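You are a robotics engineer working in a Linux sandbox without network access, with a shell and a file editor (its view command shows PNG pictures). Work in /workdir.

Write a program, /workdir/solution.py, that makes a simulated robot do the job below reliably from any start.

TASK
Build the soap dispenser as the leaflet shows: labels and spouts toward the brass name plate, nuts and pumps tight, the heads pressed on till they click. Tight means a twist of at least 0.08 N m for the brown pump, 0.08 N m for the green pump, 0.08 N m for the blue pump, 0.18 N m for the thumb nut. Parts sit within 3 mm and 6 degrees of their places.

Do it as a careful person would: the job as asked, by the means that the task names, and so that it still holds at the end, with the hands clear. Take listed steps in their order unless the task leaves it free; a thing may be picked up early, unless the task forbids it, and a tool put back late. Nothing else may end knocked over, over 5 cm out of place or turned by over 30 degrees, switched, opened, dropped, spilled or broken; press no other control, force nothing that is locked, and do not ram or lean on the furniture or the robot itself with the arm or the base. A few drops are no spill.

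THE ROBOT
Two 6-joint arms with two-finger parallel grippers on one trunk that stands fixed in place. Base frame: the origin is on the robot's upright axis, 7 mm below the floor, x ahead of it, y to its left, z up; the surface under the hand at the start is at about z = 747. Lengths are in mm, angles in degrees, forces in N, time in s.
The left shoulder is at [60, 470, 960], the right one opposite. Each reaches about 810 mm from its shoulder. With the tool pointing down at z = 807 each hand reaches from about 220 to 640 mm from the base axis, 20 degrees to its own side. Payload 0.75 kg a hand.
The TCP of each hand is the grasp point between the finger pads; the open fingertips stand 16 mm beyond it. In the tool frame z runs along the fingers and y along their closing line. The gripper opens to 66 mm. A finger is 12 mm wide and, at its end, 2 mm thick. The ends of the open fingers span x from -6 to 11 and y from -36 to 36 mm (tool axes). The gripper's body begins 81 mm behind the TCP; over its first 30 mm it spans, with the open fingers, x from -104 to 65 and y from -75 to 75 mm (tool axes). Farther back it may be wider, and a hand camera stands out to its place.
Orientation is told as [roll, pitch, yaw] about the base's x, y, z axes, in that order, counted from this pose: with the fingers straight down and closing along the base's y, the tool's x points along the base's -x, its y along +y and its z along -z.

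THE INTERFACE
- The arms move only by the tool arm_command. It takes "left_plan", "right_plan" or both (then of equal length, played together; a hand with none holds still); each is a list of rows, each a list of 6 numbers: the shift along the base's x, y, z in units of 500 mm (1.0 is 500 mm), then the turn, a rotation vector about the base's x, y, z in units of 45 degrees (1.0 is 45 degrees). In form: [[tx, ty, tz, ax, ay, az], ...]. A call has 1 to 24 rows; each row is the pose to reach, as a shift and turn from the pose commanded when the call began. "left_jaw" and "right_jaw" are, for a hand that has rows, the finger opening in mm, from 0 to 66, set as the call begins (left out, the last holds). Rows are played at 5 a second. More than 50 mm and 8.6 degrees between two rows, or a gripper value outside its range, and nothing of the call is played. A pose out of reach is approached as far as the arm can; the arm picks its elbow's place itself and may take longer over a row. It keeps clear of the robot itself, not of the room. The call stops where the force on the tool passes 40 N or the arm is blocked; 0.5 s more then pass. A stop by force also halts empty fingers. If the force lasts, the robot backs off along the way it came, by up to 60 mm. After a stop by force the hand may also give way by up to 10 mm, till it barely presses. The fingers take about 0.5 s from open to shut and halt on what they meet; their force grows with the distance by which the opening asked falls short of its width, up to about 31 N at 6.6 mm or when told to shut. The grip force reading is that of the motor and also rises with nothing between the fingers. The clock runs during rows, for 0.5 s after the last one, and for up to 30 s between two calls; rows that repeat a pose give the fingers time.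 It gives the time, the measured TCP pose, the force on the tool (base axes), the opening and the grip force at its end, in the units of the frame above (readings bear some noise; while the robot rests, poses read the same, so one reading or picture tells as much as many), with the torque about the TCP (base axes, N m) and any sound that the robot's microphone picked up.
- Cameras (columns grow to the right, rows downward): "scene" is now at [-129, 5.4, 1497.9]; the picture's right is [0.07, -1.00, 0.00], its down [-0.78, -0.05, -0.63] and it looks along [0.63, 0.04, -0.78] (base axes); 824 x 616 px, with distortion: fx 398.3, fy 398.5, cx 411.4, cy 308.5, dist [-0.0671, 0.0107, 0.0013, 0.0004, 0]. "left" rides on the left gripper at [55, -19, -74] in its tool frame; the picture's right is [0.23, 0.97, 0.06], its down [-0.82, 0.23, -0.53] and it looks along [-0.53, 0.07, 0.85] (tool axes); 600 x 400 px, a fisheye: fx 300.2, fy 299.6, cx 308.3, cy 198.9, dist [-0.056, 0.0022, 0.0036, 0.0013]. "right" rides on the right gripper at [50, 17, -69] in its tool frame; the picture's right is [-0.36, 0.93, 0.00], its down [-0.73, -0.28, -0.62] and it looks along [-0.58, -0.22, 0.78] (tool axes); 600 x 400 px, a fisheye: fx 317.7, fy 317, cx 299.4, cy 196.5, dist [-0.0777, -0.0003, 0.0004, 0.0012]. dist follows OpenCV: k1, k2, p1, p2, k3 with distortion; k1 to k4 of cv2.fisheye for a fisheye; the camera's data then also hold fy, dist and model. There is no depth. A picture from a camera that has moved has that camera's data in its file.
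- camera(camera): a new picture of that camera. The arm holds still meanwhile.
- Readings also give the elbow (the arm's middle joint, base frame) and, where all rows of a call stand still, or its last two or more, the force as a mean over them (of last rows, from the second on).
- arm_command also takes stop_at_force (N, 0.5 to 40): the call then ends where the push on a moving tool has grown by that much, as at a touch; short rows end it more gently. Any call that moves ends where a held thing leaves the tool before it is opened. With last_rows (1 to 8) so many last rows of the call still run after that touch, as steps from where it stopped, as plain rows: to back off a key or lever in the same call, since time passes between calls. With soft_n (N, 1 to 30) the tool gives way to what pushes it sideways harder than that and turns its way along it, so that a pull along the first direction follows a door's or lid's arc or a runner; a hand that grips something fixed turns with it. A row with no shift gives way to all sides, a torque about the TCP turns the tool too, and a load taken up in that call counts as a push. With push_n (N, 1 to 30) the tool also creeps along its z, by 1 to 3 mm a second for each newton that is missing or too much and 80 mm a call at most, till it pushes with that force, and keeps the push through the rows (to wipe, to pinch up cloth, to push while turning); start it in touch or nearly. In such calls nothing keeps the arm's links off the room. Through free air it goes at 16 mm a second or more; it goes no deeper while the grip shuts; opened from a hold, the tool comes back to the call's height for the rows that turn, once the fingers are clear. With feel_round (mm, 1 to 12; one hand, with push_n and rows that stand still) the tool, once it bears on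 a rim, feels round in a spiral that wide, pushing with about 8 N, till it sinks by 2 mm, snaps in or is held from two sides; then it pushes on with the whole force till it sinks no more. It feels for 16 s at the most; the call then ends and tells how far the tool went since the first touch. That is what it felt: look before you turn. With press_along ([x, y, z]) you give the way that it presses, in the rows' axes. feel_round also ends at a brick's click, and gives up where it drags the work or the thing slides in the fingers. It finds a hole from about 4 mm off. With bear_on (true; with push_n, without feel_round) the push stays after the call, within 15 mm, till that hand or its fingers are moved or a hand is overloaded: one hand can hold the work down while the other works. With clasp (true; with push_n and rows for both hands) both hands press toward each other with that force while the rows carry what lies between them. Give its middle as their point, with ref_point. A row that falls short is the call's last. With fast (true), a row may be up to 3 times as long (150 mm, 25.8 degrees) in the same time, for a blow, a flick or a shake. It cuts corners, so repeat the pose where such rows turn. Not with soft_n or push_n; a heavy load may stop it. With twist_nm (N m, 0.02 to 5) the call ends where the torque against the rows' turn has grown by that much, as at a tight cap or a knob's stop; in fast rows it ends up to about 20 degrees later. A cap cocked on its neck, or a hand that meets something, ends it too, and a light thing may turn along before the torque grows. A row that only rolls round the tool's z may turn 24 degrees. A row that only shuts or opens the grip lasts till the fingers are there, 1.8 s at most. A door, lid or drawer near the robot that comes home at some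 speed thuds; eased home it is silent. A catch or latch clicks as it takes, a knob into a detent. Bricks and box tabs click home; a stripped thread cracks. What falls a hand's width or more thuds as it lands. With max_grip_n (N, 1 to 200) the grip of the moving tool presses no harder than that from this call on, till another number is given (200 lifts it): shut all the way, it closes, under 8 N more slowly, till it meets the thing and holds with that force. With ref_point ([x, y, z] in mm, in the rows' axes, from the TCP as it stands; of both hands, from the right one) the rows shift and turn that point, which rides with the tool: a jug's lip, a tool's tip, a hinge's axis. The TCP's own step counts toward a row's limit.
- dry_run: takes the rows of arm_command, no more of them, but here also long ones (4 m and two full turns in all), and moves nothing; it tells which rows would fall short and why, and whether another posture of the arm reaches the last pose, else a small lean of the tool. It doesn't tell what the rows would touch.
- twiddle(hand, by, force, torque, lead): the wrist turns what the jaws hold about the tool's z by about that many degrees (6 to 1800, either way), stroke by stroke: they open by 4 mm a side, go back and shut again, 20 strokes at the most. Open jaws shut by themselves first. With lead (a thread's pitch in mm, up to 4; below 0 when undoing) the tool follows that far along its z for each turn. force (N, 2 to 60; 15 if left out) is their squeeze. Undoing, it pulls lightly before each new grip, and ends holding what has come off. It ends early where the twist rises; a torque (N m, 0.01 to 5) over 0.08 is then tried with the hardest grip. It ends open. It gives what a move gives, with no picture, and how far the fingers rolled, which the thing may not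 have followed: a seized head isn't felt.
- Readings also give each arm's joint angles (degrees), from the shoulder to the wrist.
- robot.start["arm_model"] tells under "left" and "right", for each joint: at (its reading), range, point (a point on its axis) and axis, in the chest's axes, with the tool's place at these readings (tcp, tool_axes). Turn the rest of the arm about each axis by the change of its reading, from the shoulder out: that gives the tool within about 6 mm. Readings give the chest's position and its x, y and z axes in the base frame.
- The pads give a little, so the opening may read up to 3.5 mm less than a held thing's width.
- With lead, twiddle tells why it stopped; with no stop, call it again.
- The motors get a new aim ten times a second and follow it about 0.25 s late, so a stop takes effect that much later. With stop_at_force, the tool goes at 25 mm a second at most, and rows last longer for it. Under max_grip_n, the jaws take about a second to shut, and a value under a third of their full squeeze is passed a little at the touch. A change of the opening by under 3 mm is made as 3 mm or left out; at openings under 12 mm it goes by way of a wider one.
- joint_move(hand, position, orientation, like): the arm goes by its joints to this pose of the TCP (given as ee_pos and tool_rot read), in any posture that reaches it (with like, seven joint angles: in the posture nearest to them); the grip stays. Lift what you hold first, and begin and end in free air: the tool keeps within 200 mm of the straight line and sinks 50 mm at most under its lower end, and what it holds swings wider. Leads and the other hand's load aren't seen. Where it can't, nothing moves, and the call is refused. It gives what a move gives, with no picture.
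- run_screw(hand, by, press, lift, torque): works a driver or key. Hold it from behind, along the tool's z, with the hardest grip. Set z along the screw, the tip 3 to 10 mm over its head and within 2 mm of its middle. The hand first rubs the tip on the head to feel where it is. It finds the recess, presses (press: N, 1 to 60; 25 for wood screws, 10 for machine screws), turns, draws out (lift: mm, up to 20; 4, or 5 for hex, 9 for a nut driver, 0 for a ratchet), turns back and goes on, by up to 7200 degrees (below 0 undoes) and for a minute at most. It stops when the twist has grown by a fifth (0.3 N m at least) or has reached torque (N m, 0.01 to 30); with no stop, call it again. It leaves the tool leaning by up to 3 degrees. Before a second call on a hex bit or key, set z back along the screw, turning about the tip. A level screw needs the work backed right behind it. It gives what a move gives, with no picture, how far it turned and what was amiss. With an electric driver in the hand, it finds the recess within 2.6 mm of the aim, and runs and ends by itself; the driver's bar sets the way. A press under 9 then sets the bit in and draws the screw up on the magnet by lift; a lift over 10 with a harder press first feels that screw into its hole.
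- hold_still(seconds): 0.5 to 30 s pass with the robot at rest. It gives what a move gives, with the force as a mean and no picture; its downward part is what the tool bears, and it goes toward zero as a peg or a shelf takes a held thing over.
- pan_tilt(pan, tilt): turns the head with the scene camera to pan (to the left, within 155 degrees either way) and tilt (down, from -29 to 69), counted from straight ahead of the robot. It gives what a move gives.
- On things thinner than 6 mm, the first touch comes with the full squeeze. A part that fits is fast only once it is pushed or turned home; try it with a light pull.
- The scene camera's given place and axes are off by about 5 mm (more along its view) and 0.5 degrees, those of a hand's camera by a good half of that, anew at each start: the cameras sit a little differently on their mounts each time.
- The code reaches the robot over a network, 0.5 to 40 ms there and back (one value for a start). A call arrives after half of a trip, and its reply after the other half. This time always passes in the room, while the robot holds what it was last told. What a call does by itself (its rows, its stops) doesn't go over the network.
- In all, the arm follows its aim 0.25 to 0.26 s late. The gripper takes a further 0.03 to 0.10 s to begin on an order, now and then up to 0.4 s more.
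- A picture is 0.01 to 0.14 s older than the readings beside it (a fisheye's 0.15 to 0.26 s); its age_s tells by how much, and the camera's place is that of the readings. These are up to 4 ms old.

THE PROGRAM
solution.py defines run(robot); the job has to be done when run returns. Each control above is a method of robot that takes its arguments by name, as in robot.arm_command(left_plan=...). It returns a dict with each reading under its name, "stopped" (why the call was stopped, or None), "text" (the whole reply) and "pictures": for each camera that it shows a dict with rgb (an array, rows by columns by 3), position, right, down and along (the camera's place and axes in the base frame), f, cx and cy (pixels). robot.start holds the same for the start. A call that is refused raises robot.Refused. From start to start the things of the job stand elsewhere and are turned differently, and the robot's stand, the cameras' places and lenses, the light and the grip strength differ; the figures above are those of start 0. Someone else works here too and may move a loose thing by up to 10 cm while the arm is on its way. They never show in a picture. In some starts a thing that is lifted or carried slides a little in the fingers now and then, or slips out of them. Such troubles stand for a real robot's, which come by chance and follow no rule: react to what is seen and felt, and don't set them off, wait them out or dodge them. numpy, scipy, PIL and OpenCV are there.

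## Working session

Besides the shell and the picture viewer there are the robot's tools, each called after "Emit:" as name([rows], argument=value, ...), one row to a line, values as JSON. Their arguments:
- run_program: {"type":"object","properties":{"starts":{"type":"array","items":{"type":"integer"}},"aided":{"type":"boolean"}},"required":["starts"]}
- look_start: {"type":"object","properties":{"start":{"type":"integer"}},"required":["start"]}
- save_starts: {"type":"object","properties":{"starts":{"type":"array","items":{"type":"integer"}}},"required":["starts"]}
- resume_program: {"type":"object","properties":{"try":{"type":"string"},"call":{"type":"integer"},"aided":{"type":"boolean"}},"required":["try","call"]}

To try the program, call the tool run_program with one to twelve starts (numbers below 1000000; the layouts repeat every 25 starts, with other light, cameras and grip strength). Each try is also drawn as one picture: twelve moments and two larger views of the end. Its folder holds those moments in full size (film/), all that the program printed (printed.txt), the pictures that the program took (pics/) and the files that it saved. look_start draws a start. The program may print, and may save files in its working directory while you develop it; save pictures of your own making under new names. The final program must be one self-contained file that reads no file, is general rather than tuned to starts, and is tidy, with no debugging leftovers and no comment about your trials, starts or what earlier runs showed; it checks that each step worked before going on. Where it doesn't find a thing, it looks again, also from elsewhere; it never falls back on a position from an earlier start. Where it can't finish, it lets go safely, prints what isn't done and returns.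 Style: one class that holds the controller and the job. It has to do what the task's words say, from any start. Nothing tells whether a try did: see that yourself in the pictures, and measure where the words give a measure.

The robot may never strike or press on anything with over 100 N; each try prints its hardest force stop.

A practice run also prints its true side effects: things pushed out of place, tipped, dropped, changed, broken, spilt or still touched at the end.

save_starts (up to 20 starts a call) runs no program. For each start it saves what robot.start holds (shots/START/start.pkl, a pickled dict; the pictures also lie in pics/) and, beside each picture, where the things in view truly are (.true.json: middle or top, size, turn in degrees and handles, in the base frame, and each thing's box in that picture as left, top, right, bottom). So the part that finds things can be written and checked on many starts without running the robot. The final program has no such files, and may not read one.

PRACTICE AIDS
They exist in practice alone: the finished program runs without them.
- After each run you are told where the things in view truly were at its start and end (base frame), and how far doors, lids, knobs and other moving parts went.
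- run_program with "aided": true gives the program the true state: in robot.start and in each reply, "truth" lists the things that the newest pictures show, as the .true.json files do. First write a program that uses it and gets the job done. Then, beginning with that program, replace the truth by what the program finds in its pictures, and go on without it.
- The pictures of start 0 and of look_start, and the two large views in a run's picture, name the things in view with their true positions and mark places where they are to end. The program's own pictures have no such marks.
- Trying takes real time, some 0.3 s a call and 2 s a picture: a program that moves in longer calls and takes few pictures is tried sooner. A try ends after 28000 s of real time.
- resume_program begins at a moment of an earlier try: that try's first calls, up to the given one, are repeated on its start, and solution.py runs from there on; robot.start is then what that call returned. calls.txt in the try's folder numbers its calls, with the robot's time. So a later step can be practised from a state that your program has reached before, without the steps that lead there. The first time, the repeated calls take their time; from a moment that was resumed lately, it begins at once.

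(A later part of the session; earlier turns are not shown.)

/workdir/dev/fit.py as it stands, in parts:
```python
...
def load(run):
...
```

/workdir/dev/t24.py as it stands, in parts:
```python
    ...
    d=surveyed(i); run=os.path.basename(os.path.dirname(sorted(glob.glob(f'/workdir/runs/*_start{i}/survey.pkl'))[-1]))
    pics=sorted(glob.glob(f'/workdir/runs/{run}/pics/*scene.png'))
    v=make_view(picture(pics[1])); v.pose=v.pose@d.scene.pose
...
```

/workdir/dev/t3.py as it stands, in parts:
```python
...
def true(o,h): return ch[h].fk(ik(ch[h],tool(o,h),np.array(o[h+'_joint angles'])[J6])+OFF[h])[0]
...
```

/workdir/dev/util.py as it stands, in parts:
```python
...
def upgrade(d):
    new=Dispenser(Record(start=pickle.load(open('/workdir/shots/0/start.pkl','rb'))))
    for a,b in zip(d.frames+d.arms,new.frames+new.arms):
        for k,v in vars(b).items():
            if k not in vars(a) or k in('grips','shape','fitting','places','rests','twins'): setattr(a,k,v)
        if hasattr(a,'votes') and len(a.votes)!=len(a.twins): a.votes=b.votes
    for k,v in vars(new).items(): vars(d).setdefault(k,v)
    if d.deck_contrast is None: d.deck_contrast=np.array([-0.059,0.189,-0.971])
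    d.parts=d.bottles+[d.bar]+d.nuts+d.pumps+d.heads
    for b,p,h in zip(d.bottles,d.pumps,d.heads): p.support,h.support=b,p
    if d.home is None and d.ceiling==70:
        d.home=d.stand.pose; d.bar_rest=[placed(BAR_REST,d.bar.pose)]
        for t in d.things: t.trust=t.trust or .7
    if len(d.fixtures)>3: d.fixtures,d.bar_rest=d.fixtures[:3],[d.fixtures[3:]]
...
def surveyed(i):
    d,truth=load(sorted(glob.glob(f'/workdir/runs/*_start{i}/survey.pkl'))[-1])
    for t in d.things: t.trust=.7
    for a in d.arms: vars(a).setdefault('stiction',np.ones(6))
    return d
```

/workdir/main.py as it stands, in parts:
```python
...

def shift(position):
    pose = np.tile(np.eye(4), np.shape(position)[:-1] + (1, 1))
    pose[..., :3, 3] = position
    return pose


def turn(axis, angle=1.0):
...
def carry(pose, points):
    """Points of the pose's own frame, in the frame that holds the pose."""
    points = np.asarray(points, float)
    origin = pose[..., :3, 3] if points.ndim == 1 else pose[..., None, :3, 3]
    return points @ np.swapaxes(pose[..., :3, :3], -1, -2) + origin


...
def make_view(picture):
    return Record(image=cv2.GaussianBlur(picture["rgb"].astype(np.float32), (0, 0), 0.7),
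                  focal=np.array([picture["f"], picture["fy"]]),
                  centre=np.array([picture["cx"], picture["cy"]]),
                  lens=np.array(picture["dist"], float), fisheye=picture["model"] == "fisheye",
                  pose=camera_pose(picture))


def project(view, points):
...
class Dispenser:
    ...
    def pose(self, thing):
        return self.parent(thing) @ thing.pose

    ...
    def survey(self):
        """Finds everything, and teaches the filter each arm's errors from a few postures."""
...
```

```bash
cd /workdir; ls; ls shots | wc -l; grep -n "def make_leaflet" -A12 src/20_shapes.py; grep -n "def verdict" -A40 dev/wrap.py; python - <<'E'
import json,glob
f=sorted(glob.glob('/workdir/shots/3/pics/*scene*.true.json'))
print(f); d=json.load(open(f[0])); print(json.dumps(d)[:1500])
E
```

```text
__pycache__
build.sh
cams.py
crop.py
dev
drop.sh
dry.sh
ds
e
ex
lg
lq
main.py
mk.sh
mont.py
pics
pt
rt
runs
shots
show.sh
sm
solution.py
src
start0
syn.sh
tab.py
v
88
226:def make_leaflet():
227-    board = moved(block((-210, 0, 0), (210, 2, 303), PALE, kind=SILHOUETTE), turn(X, -29.2))
228-    return join(board, shape(solids=block((-205, 140, 0), (205, 190, 230), PALE).solids))
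229-
230-
231-POCKETS, POSTS = (-62, 0, 62), (-116, 116)
232-FINGERS = {side: finger(side) for side in (-1, 1)}
233-TABLE_TOP = solid([Z], [-1.5 * Z]).solids
234-DECK = block((-400, -620, -66), (177, 620, 0), BLACK).solids
235-BAR_REST = block((-100, -62, -14), (100, 62, -5), WOOD).solids
236-STAND_PLACE = block((-103, -45, 0), (103, 45, 110), WOOD).solids
237-FINISHED = block((-135, -39, 0), (135, 39, 160), SLATE).solids
79:    def verdict(s):
80-        import util
81-        E = [(t, s.truly(t)) for t in s.parts if t.mounted]
82-        s.say('VERDICT', sum(t.done for t in s.parts), 'done', 'worst', np.max([[length(e[:3]), length(e[3:])] for t, e in E] + [[0, 0]], 0), ' '.join(f'{util.short(t)}{e}' for t, e in E if length(e[:3]) > 2.2 or length(e[3:]) > 3.5))
83-
84-    def save(s, name):
85-        r, s.robot = s.robot, None
86-        rd, s.reading = s.reading, {k: v for k, v in s.reading.items() if k not in ('pictures', 'truth')}
87-        kept = [(t, t.grips) for t in s.things]; images = [(a.view, a.view.image) for a in s.arms]
88-        for t in s.things: t.grips = None
89-        for v, im in images: v.image = np.zeros(im.shape[:2] + (0,))
90-        pickle.dump((r.n, r.truth, vars(s)), open(f'{name}.pkl', 'wb'))
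91-        for t, g in kept: t.grips = g
92-        s.robot, s.reading = r, rd
93-        s.say('checkpoint', name)
94-
95-
96-def run(robot):
97-    t0 = time.time(); out, sys.stdout = sys.stdout, open('dev.txt', 'w', buffering=1)
98-    if RESUME:
99-        n, truth, state = pickle.load(open(RESUME, 'rb'))
100-        d = Dev.__new__(Dev); vars(d).update(state); d.robot = Counter(robot, n); d.robot.truth = truth
101-        import util; util.upgrade(d)
102-    else:
103-        d = Dev(Counter(robot)); pickle.dump(robot.start, open('start.pkl', 'wb'))
104-    try:
105-        experiment(d)
106-    except Exception:
107-        traceback.print_exc(file=sys.stdout); d.save('crash')
108-    pickle.dump(d.robot.log, open('log.pkl', 'wb'))
109-    print('calls', d.robot.n, 'real', round(time.time() - t0), 'sim', d.reading['t'], 'cpu', round(time.process_time())); sys.stdout = out
['/workdir/shots/3/pics/000_scene.true.json']
{"time_s": 0.0, "things": [{"name": "dispenser base", "centre": [519.0, 157.0, 792.0], "size": [270.0, 78.0, 122.0], "yaw": -46.0, "tilt": 0, "foot_top_z": [731.0, 853.0], "box": [304, 220, 414, 315]}, {"name": "brown bottle", "centre": [613.0, 536.0, 792.0], "size": [48.0, 48.0, 122.0], "yaw": -20.0, "tilt": 0, "foot_top_z": [731.0, 853.0], "box": [202, 206, 239, 252]}, {"name": "green bottle", "centre": [311.0, 187.0, 792.0], "size": [48.0, 48.0, 122.0], "yaw": -31.0, "tilt": 0, "foot_top_z": [731.0, 853.0], "box": [314, 314, 350, 362]}, {"name": "blue bottle", "centre": [364.0, 337.0, 792.0], "size": [48.0, 48.0, 122.0], "yaw": -178.0, "tilt": 0, "foot_top_z": [731.0, 853.0], "box": [251, 288, 286, 334]}, {"name": "lock bar", "centre": [281.0, 422.0, 748.0], "size": [264.0, 40.0, 6.0], "yaw": 86.0, "tilt": 0, "foot_top_z": [745.0, 751.0], "box": [164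, 336, 287, 368]}, {"name": "brown pump", "centre": [415.0, -75.0, 747.0], "size": [32.0, 32.0, 134.0], "yaw": -147.0, "tilt": 90, "foot_top_z": [731.0, 763.0], "box": [440, 293, 474, 336]}, {"name": "brown pump head", "centre": [358.0, -180.0, 741.0], "size": [25.0, 48.0, 20.0], "yaw": 175.0, "tilt": 0, "foot_top_z": [731.0, 751.0], "box": [493, 332, 516, 347]}, {"name": "green pump", "centre": [351.0, 39.0, 747.0], "size": [32.0, 32.0, 134.0], "yaw": -152.0, "tilt": 90, "foot_top_z": [731.0, 763.0], "box": [389, 311, 418, 359]}, {"name": "green pump head", "centre": [289.0, -70.0, 741.0], "size": [25.0, 48.0, 20.0], "yaw": 15
```

```bash
cd /workdir; cat > dev/t61.py <<'E'
import json,glob,cv2,numpy as np
T=[]
for i in range(25):
    f=glob.glob(f'/workdir/shots/{i}/pics/*scene.true.json')[0]
    b=[t for t in json.load(open(f))['things'] if t['name']=='leaflet'][0]['box']
    im=cv2.imread(f.replace('.true.json','.png'))[max(b[1],0):b[3],max(b[0],0):b[2]]
    T.append(cv2.resize(im,(340,200),interpolation=cv2.INTER_CUBIC))
cv2.imwrite('/workdir/v/a.png',np.vstack([np.hstack(T[i:i+5]) for i in range(0,25,5)]))
E
python dev/t61.py
```

```text
  File "/workdir/dev/t61.py", line 5, in <module>
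    b=[t for t in json.load(open(f))['things'] if t['name']=='leaflet'][0]['box']
      ~~~~~~~~~~~~~~~~~~~~~~~~~~~~~~~~~~~~~~~~~~~~~~~~~~~~~~~~~~~~~~~~~^^^
IndexError: list index out of range
```

View /workdir/v/a.png

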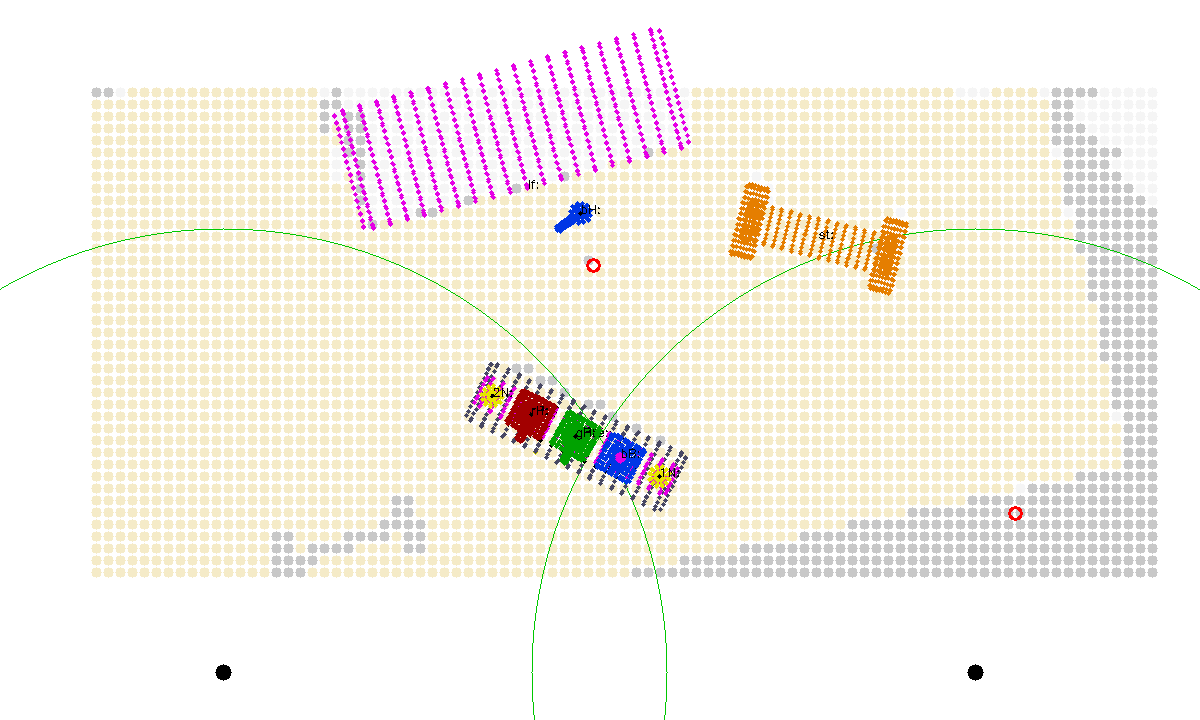

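```bash
cd /workdir; cat > dev/t61.py <<'E'
import json,glob,cv2,numpy as np,os
T=[]
for i in sorted(map(int,os.listdir('/workdir/shots'))):
    f=glob.glob(f'/workdir/shots/{i}/pics/*scene.true.json')[0]
    b=[t for t in json.load(open(f))['things'] if t['name']=='leaflet']
    if not b or (i>24 and i<1030): continue
    b=b[0]['box']
    im=cv2.imread(f.replace('.true.json','.png'))[max(b[1],0):b[3],max(b[0],0):b[2]]
    T.append(cv2.putText(cv2.resize(im,(280,170),interpolation=cv2.INTER_CUBIC),str(i),(2,14),0,.5,(0,0,255)))
print(len(T)); T=T[:36]
cv2.imwrite('/workdir/v/a.png',np.vstack([np.hstack(T[i:i+6]) for i in range(0,len(T)-5,6)]))
E
python dev/t61.py
```

```text
17
```

View /workdir/v/a.png

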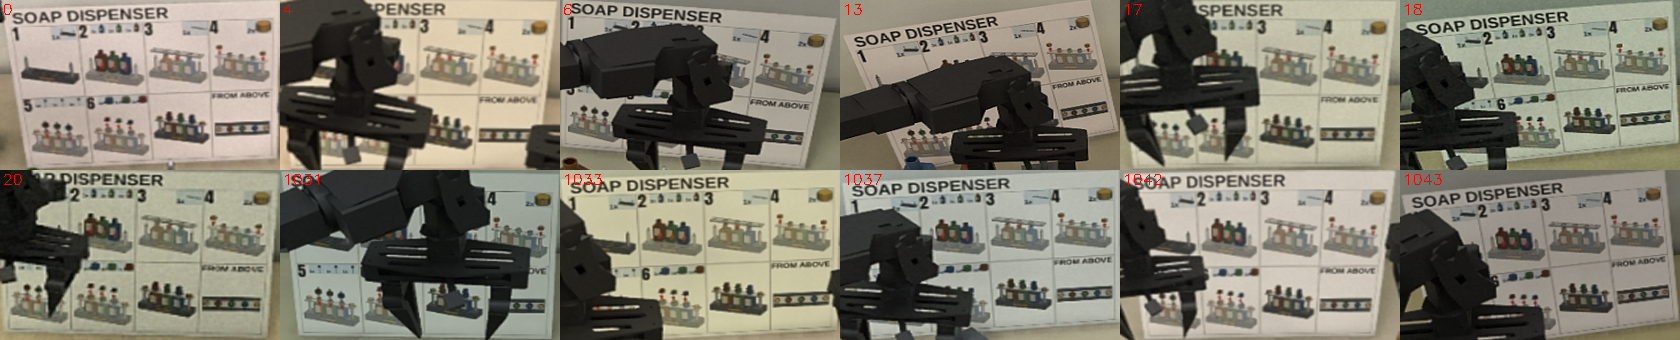

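```bash
cd /workdir; cat > dev/t61.py <<'E'
from util import *
T=[]
for r in sorted(glob.glob('/workdir/runs/04[467]_start*'),key=lambda r:int(r.split('start')[1])%25):
    fs=sorted(glob.glob(r+'/pics/*scene.png'))
    if len(fs)<2 or not os.path.exists(r+'/survey.pkl'): print('none',r); continue
    d,truth=load(r+'/survey.pkl'); s=pickle.load(open(r+'/start.pkl','rb'))
    f=fs[-1]; j=json.load(open(f[:-3]+'json')); im=cv2.imread(f)
    p=dict(s['pictures']['scene']); p.update({k:j[k] for k in ('position','right','down','along') if k in j}); v=make_view(p)
    xs,zs=np.meshgrid(np.linspace(-110,5,230),np.linspace(265,150,200))
    P=carry(d.leaflet.pose@turn(X,-29.2),np.c_[xs.ravel(),0*xs.ravel(),zs.ravel()])
    px=project(v,P).reshape(200,230,-1).astype(np.float32)
    T.append(cv2.putText(cv2.remap(im,px[...,0],px[...,1],cv2.INTER_CUBIC),str(int(r.split('start')[1])%25),(2,190),0,.6,(0,0,255)))
T+=[0*T[0]]*(-len(T)%7)
cv2.imwrite('/workdir/v/a.png',np.vstack([np.hstack(T[i:i+7]) for i in range(0,len(T),7)]))
E
cd dev; python -c "import json" ; sed -i '1a import json' t61.py; python t61.py
```

```text
none /workdir/runs/046_start126
none /workdir/runs/047_start127
none /workdir/runs/044_start77
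none /workdir/runs/044_start78
none /workdir/runs/047_start128
none /workdir/runs/047_start129
none /workdir/runs/044_start80
none /workdir/runs/047_start130
none /workdir/runs/047_start131
none /workdir/runs/044_start81
none /workdir/runs/047_start132
none /workdir/runs/044_start82
none /workdir/runs/044_start83
none /workdir/runs/047_start133
none /workdir/runs/046_start134
none /workdir/runs/044_start85
none /workdir/runs/047_start135
none /workdir/runs/044_start86
none /workdir/runs/047_start136
none /workdir/runs/047_start137
none /workdir/runs/047_start138
none /workdir/runs/047_start139
none /workdir/runs/044_start91
none /workdir/runs/044_start92
none /workdir/runs/044_start96
none /workdir/runs/044_start97Traceback (most recent call last):
  File "/workdir/dev/t61.py", line 14, in <module>
    T+=[0*T[0]]*(-len(T)%7)
          ~^^^
IndexError: list index out of range
```

View /workdir/v/a.png

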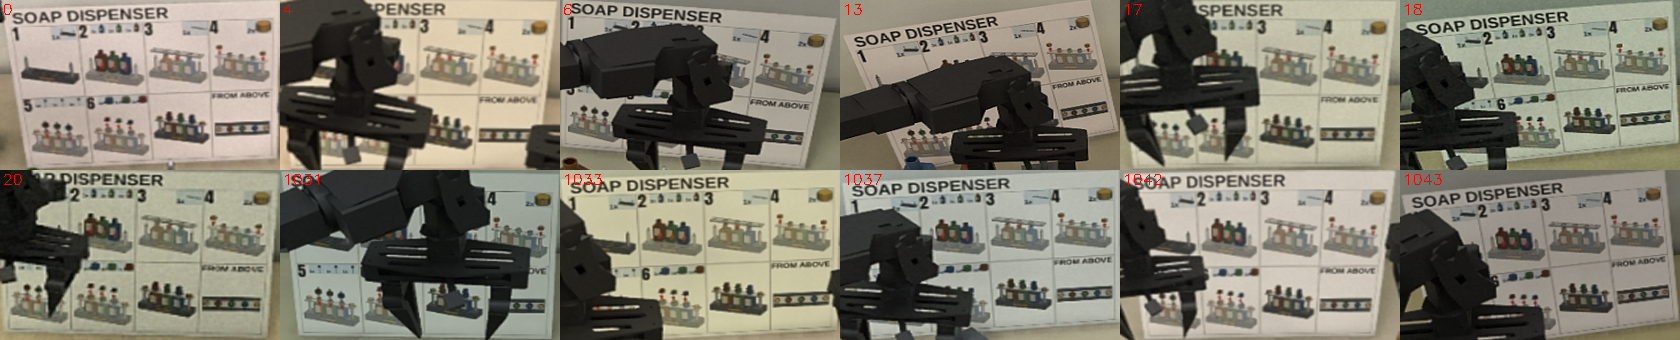

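```bash
cd /workdir; ls runs/047_start135/pics | grep scene | head; ls runs/044_start77; cd dev; sed -i "s#/survey.pkl#/rB.pkl#g; s#print('none',r); ##" t61.py; python t61.py && echo ok
```

```text
000_scene.json
000_scene.png
006_scene.json
006_scene.png
971_scene.json
971_scene.png
972_scene.json
972_scene.png
calls.txt
dev.txt
film.png
log.pkl
looks.pkl
o
printed.txt
solution.py
start.pkl
ok
```

```bash
cd /workdir; cat src/20_shapes.py src/30_vision.py | head -c 29000
```

```text
# Shapes. A shape has edge samples for fitting, skin samples for colour, and convex solids
# (rows of planes, negative inside) for hiding and for collisions.

SILHOUETTE, CREASE, OPENING, FLANK = range(4)
TABLE, LABEL, PALE, SLATE, BLACK, BRASS, WOOD, BROWN, GREEN, BLUE = range(10)
SIDES = 12


def shape(edges=(), skin=(), solids=()):
    return Record(edges=np.vstack([np.zeros((0, 15)), *edges]),
                  skin=np.vstack([np.zeros((0, 8)), *skin]),
                  solids=np.reshape(solids, (-1, SIDES + 2, 4)))


def join(*parts):
    return shape([part.edges for part in parts], [part.skin for part in parts],
                 np.concatenate([part.solids for part in parts]))


def moved(body, pose):
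    edges, skin, rotation = body.edges.copy(), body.skin.copy(), pose[:3, :3].T
    edges[:, :12] = (edges[:, :12].reshape(-1, 3) @ rotation).reshape(-1, 12)
    skin[:, :6] = (skin[:, :6].reshape(-1, 3) @ rotation).reshape(-1, 6)
    edges[:, :3] += pose[:3, 3]
    skin[:, :3] += pose[:3, 3]
    return shape([edges], [skin], placed(body.solids, pose))


def placed(solids, pose, grow=0.0):
    return solids @ invert(pose) - (0, 0, 0, grow)


def thinned(body, count):
    """The same shape with about that many samples of each sort."""
    def pick(samples):
        golden = np.arange(len(samples)) * 0.618034 % 1
        return samples[golden * len(samples) < count]
    return shape([pick(body.edges)], [pick(body.skin)], body.solids)


def rows(points, *columns):
    return np.hstack([points] + [np.ones((len(points), 1)) * np.reshape(column, (-1, width))
                                 for column, width in columns])


def spread(start, end, spacing):
    """Evenly spread values or points between two ends, and their true spacing."""
    start, end = np.asarray(start, float), np.asarray(end, float)
    size = np.linalg.norm(end - start)
    count = max(2, round(size / spacing))
    return np.linspace(start, end, 2 * count + 1)[1::2], size / count


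def edge(start, end, face, other, radius=0, kind=CREASE):
    """A straight edge between two faces. A rounded one is given by its axis."""
    along = np.subtract(end, start)
    points, spacing = spread(start, end, 1.5 + length(along) / 40)
    return shape([rows(points, (unit(along), 3), (face, 3), (other, 3),
                       ((radius, kind, spacing), 3))])


def circle(count):
    return turn(Z, spread(0, 360, 360 / count)[0])[:, :3, 0]


def rim(centre, radius, up=1, rounding=0, kind=SILHOUETTE):
    outward = circle(int(8 + 2 * radius))
    points = centre + outward * (radius - rounding) - Z * up * rounding
    return shape([rows(points, (np.cross(Z, outward), 3), (Z * up, 3), (outward, 3),
                       ((rounding, kind, 2 * np.pi * radius / len(points)), 3))])


def ring(height, radius, slopes=(0, 90)):
    """A circular edge between two faces that slope so steeply."""
    body = rim(Z * height, radius)
    body.edges[:, 6:12] = np.hstack([Z * np.cos(slope) + body.edges[:, 9:12] * np.sin(slope)
                                     for slope in np.radians(slopes)])
    return body


def crease(*where):
    """A ring where both its faces show, which counts little from afar."""
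    return shape([ring(*where).edges * np.repeat([1, -1, 1, 1 / 3], [6, 3, 5, 1])])


def solid(normals, points):
    planes = np.c_[normals, -np.sum(np.multiply(normals, points), -1)]
    return shape(solids=np.resize(planes, (SIDES + 2, 4)))


def block(low, high, paint, rounding=0, kind=CREASE):
    ends = np.array([low, high], float)
    core = ends + [[rounding], [-rounding]]
    parts = [solid(np.r_[-np.eye(3), np.eye(3)],
                   np.repeat(ends + [[0.3 * rounding], [-0.3 * rounding]], 3, 0))]
    for axis in range(3):
        one, two = (axis + 1) % 3, (axis + 2) % 3
        for near, far in grid((0, 1), (0, 1)).astype(int):
            line = core.copy()
            line[:, one], line[:, two] = core[near, one], core[far, two]
            parts.append(edge(*line, np.eye(3)[one] * (2 * near - 1),
                              np.eye(3)[two] * (2 * far - 1), rounding, kind))
        for side in (0, 1):
            ticks = [spread(*span, 3 + np.ptp(span) / 22)[0] for span in ends.T]
            ticks[axis] = [ends[side, axis]]
            points = grid(*ticks)
            area = np.ptp(ends[:, one]) * np.ptp(ends[:, two]) / len(points)
            parts.append(shape(skin=[rows(points, (np.eye(3)[axis] * (2 * side - 1), 3),
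                                          ((area, paint), 2))]))
    return join(*parts)


def rod(x, low, high, radius, paint, rounding=0, kind=SILHOUETTE):
    """An upright cylinder on the x axis."""
    foot, top, outward = np.array([x, 0, low]), np.array([x, 0, high]), circle(SIDES)
    levels, spacing = spread(foot, top, 3 + (high - low) / 22)
    wall = (levels[:, None] + outward * radius).reshape(-1, 3)
    cap = np.vstack([outward * radius * 0.4, outward * radius * 0.8])
    skin = [rows(wall, (np.tile(outward, (len(levels), 1)), 3),
                 ((2 * np.pi * radius * spacing / SIDES, paint), 2))]
    skin += [rows(centre + cap, (Z * up, 3), ((np.pi * radius ** 2 / len(cap), paint), 2))
             for centre, up in ((foot, -1), (top, 1))]
    inset = 0.97 * radius - 0.3 * rounding
    return join(shape(skin=skin),
                solid(np.r_[outward, [-Z, Z]],
                      np.r_[foot + outward * inset, [foot, top - 0.3 * rounding * Z]]),
                *[edge(foot, top - Z * rounding, X, Y, side * radius, FLANK) for side in (-1, 1)],
                rim(top, radius, 1, rounding, kind), rim(foot, radius, -1))


def knob(foot, height, radius, chamfer, ribs, paint):
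    """A cylinder with a chamfer round its top, and ribs that stand out from its wall."""
    wall = rod(0, foot, height - chamfer, radius + ribs, paint).edges
    top = height, radius - chamfer, (0, 45)
    return join(bare(rod(0, 0, height, radius, paint, 2 * chamfer)), ring(*top), crease(*top),
                ring(height - chamfer, radius, (45, 90)), shape([wall[wall[:, 2] < height - chamfer]]))


def bore(radius):
    """A dark hole in the underside."""
    skin = rows(circle(SIDES) * radius / 3, (-Z, 3), ((np.pi * radius ** 2 / SIDES, BLACK), 2))
    return join(shape(skin=[skin]), rim(0 * Z, radius, -1, kind=OPENING))


def repaint(body, low, high, paint):
    points = body.skin[:, :3]
    body.skin[np.all((points >= low) & (points <= high), -1), 7] = paint
    return body


def bare(body):
    return shape(skin=[body.skin], solids=body.solids)


def finger(side):
    """A wedge on its root, counted from its half of the opening."""
    tip = np.array([[-1.4, 0, 16], [8.6, 0, 16], [8.6, 1.7, 16], [-1.4, 1.7, 16]]) * (1, side, 1)
    root = np.c_[[-16.4, 16.9, 16.9, -16.4], side * np.repeat([4.14, 20.2], 2), [-26] * 4]
    faces = side * unit(np.cross(np.roll(tip, -1, 0) - tip, tip - root))
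    low, high = sorted([side * 8, side * 33])
    parts = [solid(np.r_[faces, [Z, -Z]], np.r_[tip, [tip[0], root[0]]]),
             bare(block((-18, low, -75), (28, high, -27), BLACK))]
    for k, share in enumerate((1.6, 0.85, 0.85, 0.85)):
        end = tip[k] + (root[k] - tip[k]) * share
        parts += [edge(tip[k], end, faces[k - 1], faces[k], kind=SILHOUETTE),
                  edge(tip[k], tip[(k + 1) % 4], faces[k], Z, kind=SILHOUETTE)]
    return join(*parts)


def make_base():
    body = block((-135, -39, 0), (135, 39, 35.5), SLATE)
    walls = [((-135, -39, 0), (135, 39, 12))]
    walls += [((-135, y, 0), (135, y + 14, 35.5)) for y in (-39, 25)]
    walls += [((x, -39, 0), (x + size, 39, 35.5))
              for x, size in ((-135, 48), (-37, 12), (25, 12), (87, 48))]
    body.solids = join(*[block(*wall, SLATE) for wall in walls]).solids
    parts = [repaint(body, (-40, -40, 9), (40, -38, 26), BRASS)]
    for x in POCKETS:
        repaint(body, (x - 25, -25, 35), (x + 25, 25, 36), BLACK)
        for across, along in ((X, Y), (-X, Y), (Y, X), (-Y, X)):
            middle = X * x + Z * 35.5 + across * 25
            parts.append(edge(middle - along * 25, middle + along * 25, Z, -across, kind=OPENING))
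    for x in POSTS:
        parts += [rod(x, 35.5, 107.5, 6.9, PALE), bare(rod(x, 107.5, 122, 3, PALE))]
    return join(*parts)


def make_bottle(paint):
    body = block((-23.1, -23.1, 0), (23.1, 23.1, 92.7), paint, 3, SILHOUETTE)
    return join(repaint(body, (-17, -24, 33), (17, -23, 82), LABEL),
                rod(0, 97, 122, 10.5, paint), rim(Z * 122, 8.4, kind=OPENING))


def make_bar():
    body = block((-132, -20, 0), (132, 20, 6), PALE, kind=SILHOUETTE)
    for x in POCKETS:
        body.skin = body.skin[length(body.skin[:, :2] - (x, 0)) > 14]
    return join(body, *[rim((x, 0, 6), 12.7, kind=OPENING) for x in POCKETS],
                *[rim((x, 0, 6), 3.9, kind=OPENING) for x in POSTS])


def make_pump(paint):
    return join(rod(0, 0, 18, 16.15, paint, 2.5), bare(rod(0, 18, 25, 8, paint)),
                rod(0, 25, 35.7, 4, PALE, 1.5), rod(0, -14, 0, 5.6, PALE),
                rod(0, -98, -19, 2, PALE),
                *[crease(*ring) for ring in ((18, 14.5), (18, 8), (25, 8), (35.7, 3))])


def make_head(paint):
    return join(knob(0.6, 20, 12.5, 1.8, 0, paint), bore(4.3),
                block((-3.9, -35.8, 12.3), (3.9, -11.5, 19.7), paint, 1.5, SILHOUETTE))


def make_nut():
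    return join(knob(1.2, 16, 13, 1.5, 0.3, BRASS), bore(3.3))


def make_stand():
    parts = [block((-95, -24, 102.2), (95, 24, 110), WOOD)]
    for x in (-89, 89):
        parts += [block((x - 5.7, -24, 11), (x + 5.7, 24, 102.2), WOOD),
                  block((x - 14, -45, 0), (x + 14, 45, 11.3), WOOD)]
    return join(*parts, *[rim((x, 0, 110), 8.3, kind=OPENING) for x in (-60, 0, 60)])


def make_leaflet():
    board = moved(block((-210, 0, 0), (210, 2, 303), PALE, kind=SILHOUETTE), turn(X, -29.2))
    return join(board, shape(solids=block((-205, 140, 0), (205, 190, 230), PALE).solids))


POCKETS, POSTS = (-62, 0, 62), (-116, 116)
FINGERS = {side: finger(side) for side in (-1, 1)}
TABLE_TOP = solid([Z], [-1.5 * Z]).solids
DECK = block((-400, -620, -66), (177, 620, 0), BLACK).solids
BAR_REST = block((-100, -62, -14), (100, 62, -5), WOOD).solids
STAND_PLACE = block((-103, -45, 0), (103, 45, 110), WOOD).solids
FINISHED = block((-135, -39, 0), (135, 39, 160), SLATE).solids
# Pictures

def camera_pose(picture):
    left, _, right = np.linalg.svd(np.c_[picture["right"], picture["down"], picture["along"]])
    pose = shift(picture["position"])
    pose[:3, :3] = left @ right
    return pose


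def make_view(picture):
    return Record(image=cv2.GaussianBlur(picture["rgb"].astype(np.float32), (0, 0), 0.7),
                  focal=np.array([picture["f"], picture["fy"]]),
                  centre=np.array([picture["cx"], picture["cy"]]),
                  lens=np.array(picture["dist"], float), fisheye=picture["model"] == "fisheye",
                  pose=camera_pose(picture))


def project(view, points):
    local, k = carry(invert(view.pose), points), view.lens
    if view.fisheye:
        radius = np.maximum(length(local[..., :2]), 1e-9)
        angle = np.arctan2(radius, local[..., 2])
        bent = angle * np.polyval([*k[::-1], 1], np.minimum(angle ** 2, 2))
        return local[..., :2] * (bent / radius)[..., None] * view.focal + view.centre
    flat = local[..., :2] / np.maximum(local[..., 2:], 1)
    square = np.minimum(np.sum(flat ** 2, -1, keepdims=True), 2.5)
    bent = flat * (np.polyval([k[4], k[1], k[0], 1], square) + 2 * flat @ k[[[3], [2]]])
    return (bent + square * k[[3, 2]]) * view.focal + view.centre


def rays(view, pixels):
    matrix = np.r_[np.c_[np.diag(view.focal), view.centre], [Z]]
    undistort = cv2.fisheye.undistortPoints if view.fisheye else cv2.undistortPoints
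    flat = undistort(np.reshape(pixels, (-1, 1, 2)).astype(float), matrix, view.lens)[:, 0]
    return unit(np.c_[flat, np.ones(len(flat))]) @ view.pose[:3, :3].T


def inside(view, pixels):
    size = np.array(view.image.shape[1::-1])
    good = np.all((pixels > 3) & (pixels < size - 4), -1)
    return good & (length(pixels - size / 2) < 0.48 * size[0]) if view.fisheye else good


def sample(image, pixels):
    if not pixels.size:
        return np.zeros(pixels.shape[:-1] + image.shape[2:])
    where = pixels.reshape(-1, pixels.shape[-2], 2).astype(np.float32)
    values = cv2.remap(image, where, None, cv2.INTER_LINEAR)
    return values.reshape(pixels.shape[:-1] + image.shape[2:])


def cells(view, pixels):
    """Row and column of each pixel; those outside fall on the picture's blank border."""
    height, width = view.image.shape[:2]
    whole = np.clip(pixels + 0.5, 0, (width - 1, height - 1)).astype(int)
    return whole[..., 1], whole[..., 0]


def hidden(solids, eye, points):
    """Which points a solid hides from the eye."""
    planes = solids.reshape(-1, 4).astype(np.float32)
    start = (planes[:, :3] @ eye + planes[:, 3]).astype(np.float32)
    end = points.astype(np.float32) @ planes[:, :3].T + planes[:, 3]
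    crossing = start / np.where(start == end, 1e-9, start - end)
    enter = np.where(start > 0, np.where(end > 0, 2, crossing), 0)
    leave = np.where((start <= 0) & (end > 0), crossing, 1)
    size = (len(points), len(solids), SIDES + 2)
    return np.any(enter.reshape(size).max(-1) < leave.reshape(size).min(-1), -1)


def sight(view, solids, points, normals):
    """How well the view shows each point of a surface, from 0 to 1."""
    ray = view.pose[:3, 3] - points
    quality = np.clip(2 * np.sum(unit(ray) * normals, -1) - 0.4, 0, 1)
    quality *= np.minimum(view.focal[0] / length(ray), 1) * inside(view, project(view, points))
    quality[quality > 0] *= ~hidden(solids, view.pose[:3, 3], points[quality > 0])
    return quality


def outline(edges, eye):
    """Where the edge samples lie as seen from the eye, and which of them show."""
    point, along, face, other = np.split(edges[:, :12], 4, 1)
    radius, kind = edges[:, 12], edges[:, 13]
    ray = unit(eye - point)
    one, two = np.sum(face * ray, -1), np.sum(other * ray, -1)
    outward = unit(np.cross(along, ray))
    sign = np.where(kind == FLANK, 1, np.sign(np.sum((face + other) * outward, -1)))
    shows = np.select([kind == SILHOUETTE, kind == CREASE, kind == OPENING],
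                      [one * two < 0, np.maximum(one, two) > 0, one > 0.08], True)
    return point + outward * (sign * radius)[..., None], shows


def visible(view, body, pose, screens):
    """The samples of a body that show in the picture, past the solids in front of it."""
    eye = carry(invert(pose), view.pose[:3, 3])
    solids = np.r_[placed(body.solids, pose, -0.6), screens]

    def clear(points, shows):
        points = carry(pose, points)
        shows &= inside(view, project(view, points))
        shows[shows] = ~hidden(solids, view.pose[:3, 3], points[shows])
        return shows

    return shape([body.edges[clear(*outline(body.edges, eye))]],
                 [body.skin[clear(body.skin[:, :3], footprint(body.skin, eye) > 0)]])


def footprint(skin, eye):
    """The solid angle of each skin sample. Glancing faces mirror the room and count less."""
    ray = eye - skin[:, :3]
    facing = np.sum(unit(ray) * skin[:, 3:6], -1)
    return skin[:, 6] * np.maximum(facing - 0.25, 0) / np.sum(ray ** 2, -1)


def trace(view, edges, pose):
    """Edge samples in the room and in the picture, with their normals and weights there."""
    points = carry(pose, outline(edges, carry(invert(pose), view.pose[:3, 3]))[0])
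    pixels = project(view, points)
    along = project(view, points + edges[:, 3:6] @ pose[:3, :3].T * 0.1) - pixels
    weight = np.minimum(length(along) * edges[:, 14] * 10 / 4, 1)
    return points, pixels, unit(along[:, ::-1] * (-1, 1)), weight


def match(view, pixels, normals, reach):
    """How far the picture's edges lie along the normals, and how sure each one is."""
    offsets = np.arange(-np.ceil(2.5 * reach) - 2, np.ceil(2.5 * reach) + 2.1, 0.5)
    colours = sample(view.image, pixels[:, None] + normals[:, None] * offsets[:, None])
    slope = length(colours[:, 2:] - colours[:, :-2])
    before, middle, after = slope[:, :-2], slope[:, 1:-1], slope[:, 2:]
    fine = 0.25 * (before - after) / np.minimum(before - 2 * middle + after, -1e-6)
    places = offsets[2:-2] + np.clip(fine, -0.5, 0.5)
    votes = ((middle > before) & (middle >= after)) * (middle ** 2 / (middle ** 2 + 50)) ** 2
    votes = votes * np.sqrt(middle / 20) * np.exp(-0.5 * (places / reach) ** 2)
    total = votes.sum(-1)
    return np.sum(votes * places, -1) / (total + 1e-9), total / (total + 0.15)


def slopes(view, points, pixels, normals, pivot):
    """How far each edge moves along its normal for a step of its body about the pivot."""
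    moved = project(view, points + 0.1 * np.eye(3)[:, None]) - pixels
    gradient = np.sum(moved * normals, -1).T * 10
    return np.c_[gradient, np.radians(np.cross(points - pivot, gradient))]


# Colour. A tint is the log of red over green, of blue over green and of the brightness. The
# table's is counted from its own mean in each camera, and all others from the robot's grey deck,
# which takes out the light and the camera's cast. Each paint has a mean tint, a tolerance, and
# the paints that it can't be told from.

PAINTS = {
    TABLE: ((0, 0, -0.15), (0.025, 0.03, 0.25), [LABEL]),
    LABEL: ((0.05, -0.13, 0.92), (0.04, 0.07, 0.2), [TABLE, PALE]),
    PALE: ((0.02, -0.075, 0.97), (0.04, 0.07, 0.25), [LABEL]),
    SLATE: ((-0.015, -0.02, 0.17), (0.037, 0.065, 0.3), []),
    BLACK: ((0.02, -0.05, -0.83), (0.06, 0.1, 0.35), [SLATE]),
    BRASS: ((0.2, -0.72, 0.25), (0.055, 0.18, 0.55), []),
    WOOD: ((0.255, -0.39, 0.32), (0.055, 0.09, 0.35), [BROWN, BRASS]),
    BROWN: ((0.4, -0.42, 0.12), (0.11, 0.17, 0.35), [WOOD]),
    GREEN: ((-0.21, -0.33, 0.3), (0.11, 0.09, 0.35), []),
    BLUE: ((-0.24, 0.2, 0.27), (0.12, 0.13, 0.35), []),
}


def tints(colours):
    return np.log(colours + 4) @ np.float32([[1, 0, 1 / 3], [-1, -1, 1 / 3], [0, 1, 1 / 3]])


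def appraise(view, table_tint, deck_contrast):
    """Maps the evidence for each paint (-1 to 1) and for edges, by their doubled angle."""
    height, width = view.image.shape[:2]
    valid = inside(view, grid(range(height), range(width))[:, ::-1]).reshape(height, width)
    tint = np.moveaxis(tints(view.image) - np.float32(table_tint), -1, 0).copy()
    distance, view.paints = np.empty((2, len(PAINTS), height, width), np.float32)
    for paint, (mean, tolerances, _) in PAINTS.items():
        centres = np.float32(mean + deck_contrast * (paint != TABLE))
        distance[paint] = np.sqrt(sum(((channel - centre) / tolerance) ** 2 for
                                      channel, centre, tolerance in zip(tint, centres, tolerances)))
    for paint, (_, _, akin) in PAINTS.items():
        rivals = [other for other in PAINTS if other != paint and other not in akin]
        nearest = np.minimum(distance[rivals].min(0), 5)
        view.paints[paint] = np.clip(nearest - distance[paint], -1, 1) * valid
    glare = valid & (tint[2] > -0.35) & (distance[TABLE] > 2.5)
    view.paints[SLATE:] = np.maximum(view.paints[SLATE:], np.where(glare, 0.15, -1))
    across, down = cv2.Sobel(view.image, -1, 1, 0) / 8, cv2.Sobel(view.image, -1, 0, 1) / 8
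    power = np.sum(across ** 2 + down ** 2, -1) + 40
    grain = np.dstack([np.sum(down ** 2 - across ** 2, -1), -2 * np.sum(across * down, -1)])
    grain *= (valid / power)[..., None]
    view.grain = 0.6 * (cv2.GaussianBlur(grain, (0, 0), 0.8) + cv2.GaussianBlur(grain, (0, 0), 3))


def likeness(view, body, paint, poses):
    """How well the picture suits the body at each pose: in colour, border and edges."""
    points, shows = outline(body.edges, carry(invert(poses), view.pose[:3, 3])[..., None, :])
    pixels = project(view, carry(poses, points))
    along = project(view, carry(poses, points + body.edges[:, 3:6])) - pixels
    span, (u, v) = shows * length(along) * body.edges[:, 14], np.moveaxis(unit(along), -1, 0)
    grain = view.grain[cells(view, pixels)]
    edges = grain[..., 0] * (u * u - v * v) + grain[..., 1] * 2 * u * v
    one, other = (view.paints[paint][cells(view, pixels + np.stack([-v, u], -1) * side)]
                  for side in (-2.5, 2.5))
    return (0.3 * colouring(view, body, poses)
            + np.sum(span * (0.5 * edges + 0.1 * abs(one - other)), -1) / (span.sum(-1) + 1e-9))


def colouring(view, body, poses, paint=None):
    """The mean evidence for the skin's own paints, or for another one."""
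    area = footprint(body.skin, carry(invert(poses), view.pose[:3, 3])[..., None, :])
    where = cells(view, project(view, carry(poses, body.skin[:, :3])))
    evidence = view.paints[(paint or body.skin[:, 7].astype(int), *where)]
    return np.sum(area * evidence, -1) / (area.sum(-1) + 1e-12)


def climb(score, poses, jitter, random):
    """Improves the best of the poses by random steps, which the jitter matrix shapes."""
    scores = score(poses)
    for count, scale in zip((24, 16, 10, 6, 4, 3, 2, 2, 1), np.geomspace(1, 0.08, 9)):
        poses = poses[np.argsort(-scores)[:count]]
        steps = random.normal(0, scale, (len(poses), 12 + 80 // count, 6)) @ jitter
        steps[:, 0] = 0
        trials = nudge(poses[:, None], steps)
        scores = score(trials)
        poses, scores = trials[np.arange(len(poses)), scores.argmax(1)], scores.max(1)
    return poses[0]


def edge_pull(view, edges, pose, reach):
    """What the edges tell about a step of their body, allowing for the model's own errors."""
    points, pixels, normals, weight = trace(view, edges, pose)
    offsets, sure = match(view, pixels, normals, reach)
    rates = slopes(view, points, pixels, normals, pose[:3, 3])
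    weighted = rates.T * weight * sure / (0.6 * reach) ** 2
    ray = points.mean(0) - view.pose[:3, 3]
    size = 2 * length(points - points.mean(0)).mean() + 1
    errors = np.diag(np.repeat([0.1 + length(ray) / 1000, 10 / size], 3) ** 2)
    errors[:3, :3] += np.outer(ray, ray) * (0.5 * length(ray) / view.focal[0] / size) ** 2
    lever = leverage(ROOM, shift(points.mean(0)), pose[:3, 3])
    damping = np.linalg.inv(np.eye(6) + weighted @ rates @ lever @ errors @ lever.T)
    return damping @ weighted @ rates, damping @ weighted @ offsets


def fit_edges(view, body, pose, expected, doubt, screens, credit=0):
    """Draws a pose onto the picture's edges, held loosely to the expected one."""
    part = visible(view, body, pose, screens)
    if extent(view, part, pose) > 5:
        for reach in (2.5, 2, 1.5, 1.2, 1, 1, 1):
            weights, force = edge_pull(view, part.edges, pose, reach)
            pose = nudge(pose, np.linalg.solve(np.eye(6) + doubt @ weights,
                                               doubt @ force + gap(expected, pose)))
        part = visible(view, body, pose, screens)
    fit, seen = agreement(view, part, pose, credit), share(view, part, body, pose)
    return Record(pose=pose, part=part, fit=fit, share=seen,
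                  worth=fit * min(0.5 + seen, 1) * min(0.6 + extent(view, part, pose) / 100, 1))


def extent(view, body, pose):
    """The length of the edges in the picture, in stretches of four pixels."""
    return trace(view, body.edges, pose)[3].sum()


def agreement(view, body, pose, credit):
    """Near 1 where the visible samples find both their edges and, beyond the credit, their colour."""
    _, pixels, normals, weight = trace(view, body.edges, pose)
    if weight.sum() < 5:
        return 0
    across = np.c_[normals[:, 1] ** 2 - normals[:, 0] ** 2, -2 * normals.prod(-1)]
    aligned = np.sum(unit(view.grain[cells(view, pixels)]) * across, -1) > 0.5
    edges = np.average(match(view, pixels, normals, 0.8)[1] * aligned, weights=weight)
    return edges * np.clip(0.6 + colouring(view, body, pose), credit, 1)


def share(view, part, whole, pose):
    """How much of the side that faces the camera is in sight."""
    eye = carry(invert(pose), view.pose[:3, 3])
    return footprint(part.skin, eye).sum() / (footprint(whole.skin, eye).sum() + 1e-12)


def marking(view, thing, pose, screens):
    """Pixels that speak for the thing's mark at this pose; negative if against it.

    A label or plate is told by its paint, or by how its hue differs from the face around it.
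    A hole is told by being darker.
    """
    skin = thing.shape.skin
    face = skin[skin[:, 3:6] @ unit(skin[skin[:, 7] == thing.mark, 3:6].sum(0)) > 0.99]
    face = visible(view, shape(skin=[face], solids=thing.shape.solids), pose, screens).skin
    mark, around = face[face[:, 7] == thing.mark], face[face[:, 7] == thing.paint]
    if len(mark) < np.sum(skin[:, 7] == thing.mark) / 2 or len(around) < 6:
        return 0
    seen = [np.median(tints(sample(view.image, project(view, carry(pose, part[:, :3])))), 0)
            for part in (mark, around)]
    expected = np.subtract(PAINTS[thing.mark][0], PAINTS[thing.paint][0]) * (1, 1, 0)
    expected = -Z if thing.mark == BLACK else expected
    contrast = (seen[0] - seen[1]) @ expected / (expected @ expected)
    area = footprint(mark, carry(invert(pose), view.pose[:3, 3])).sum() * view.focal.prod()
    return area * np.clip(4 * contrast - 1.2, colouring(view, shape(skin=[mark]), pose), 1)


def blank(view, bodies):
    """A copy of the view without the colour that these bodies account for."""
    mask = np.zeros(view.image.shape[:2], np.uint8)
    for body, pose, paint in bodies:
        skin = body.skin[body.skin[:, 7] == paint]
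        points = carry(pose, skin[:, :3])
        radii = 1.5 + 0.7 * np.sqrt(skin[:, 6]) * view.focal[0] / length(points - view.pose[:3, 3])
        for pixel, radius in zip(project(view, points).clip(-99, 9999).round(), radii):
            cv2.circle(mask, pixel.astype(int), int(radius), 1, -1)
    return altered(view, paints=np.where(mask, np.minimum(view.paints, 0), view.paints))


def in_area(thing, points):
    """Whether the thing may be at these points. The leaflet stands behind the work."""
    low, high = ((500, -600), (1100, 600)) if thing.kind == "leaflet" else ((165, -760), (950, 680))
    return np.all((points[..., :2] > low) & (points[..., :2] < high), -1)


def grazing(view, points):
    """Whether the camera sees these points from too far and low to tell what is there."""
    ray = view.pose[:3, 3] - points
    return length(ray[..., :2]) > 150 + 1.8 * ray[..., 2]


def guesses(view, thing, rests, yaws, screens, random):
    """Resting poses that each put some of the thing's paint on a pixel of that paint."""
    mask = view.paints[thing.paint] > 0.5
    if mask.sum() < 12:
        return np.zeros((0, 4, 4))
    _, blobs, stats, _ = cv2.connectedComponentsWithStats(mask.astype(np.uint8))
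    odds = np.maximum(stats[blobs[mask], cv2.CC_STAT_AREA], 100) ** -0.3
    ray = rays(view, random.choice(np.argwhere(mask)[:, ::-1], 12000, p=odds / odds.sum()))
    poses = turn(Z, random.uniform(*yaws, len(ray))) @ random.choice(rests, len(ray))
    spots = random.choice(thing.shape.skin[thing.shape.skin[:, 7] == thing.paint, :3], len(ray))
    spots, eye = carry(poses, spots[:, None])[:, 0], view.pose[:3, 3]
    hits = eye + ray * ((spots - eye)[:, 2] / np.minimum(ray[:, 2], -1e-3))[:, None]
    fine = np.flatnonzero(in_area(thing, hits) & ~grazing(view, hits))[:3000]
    fine = fine[~hidden(screens, eye, hits[fine])][:1500]
    return shift(hits[fine] - spots[fine]) @ poses[fine]
```

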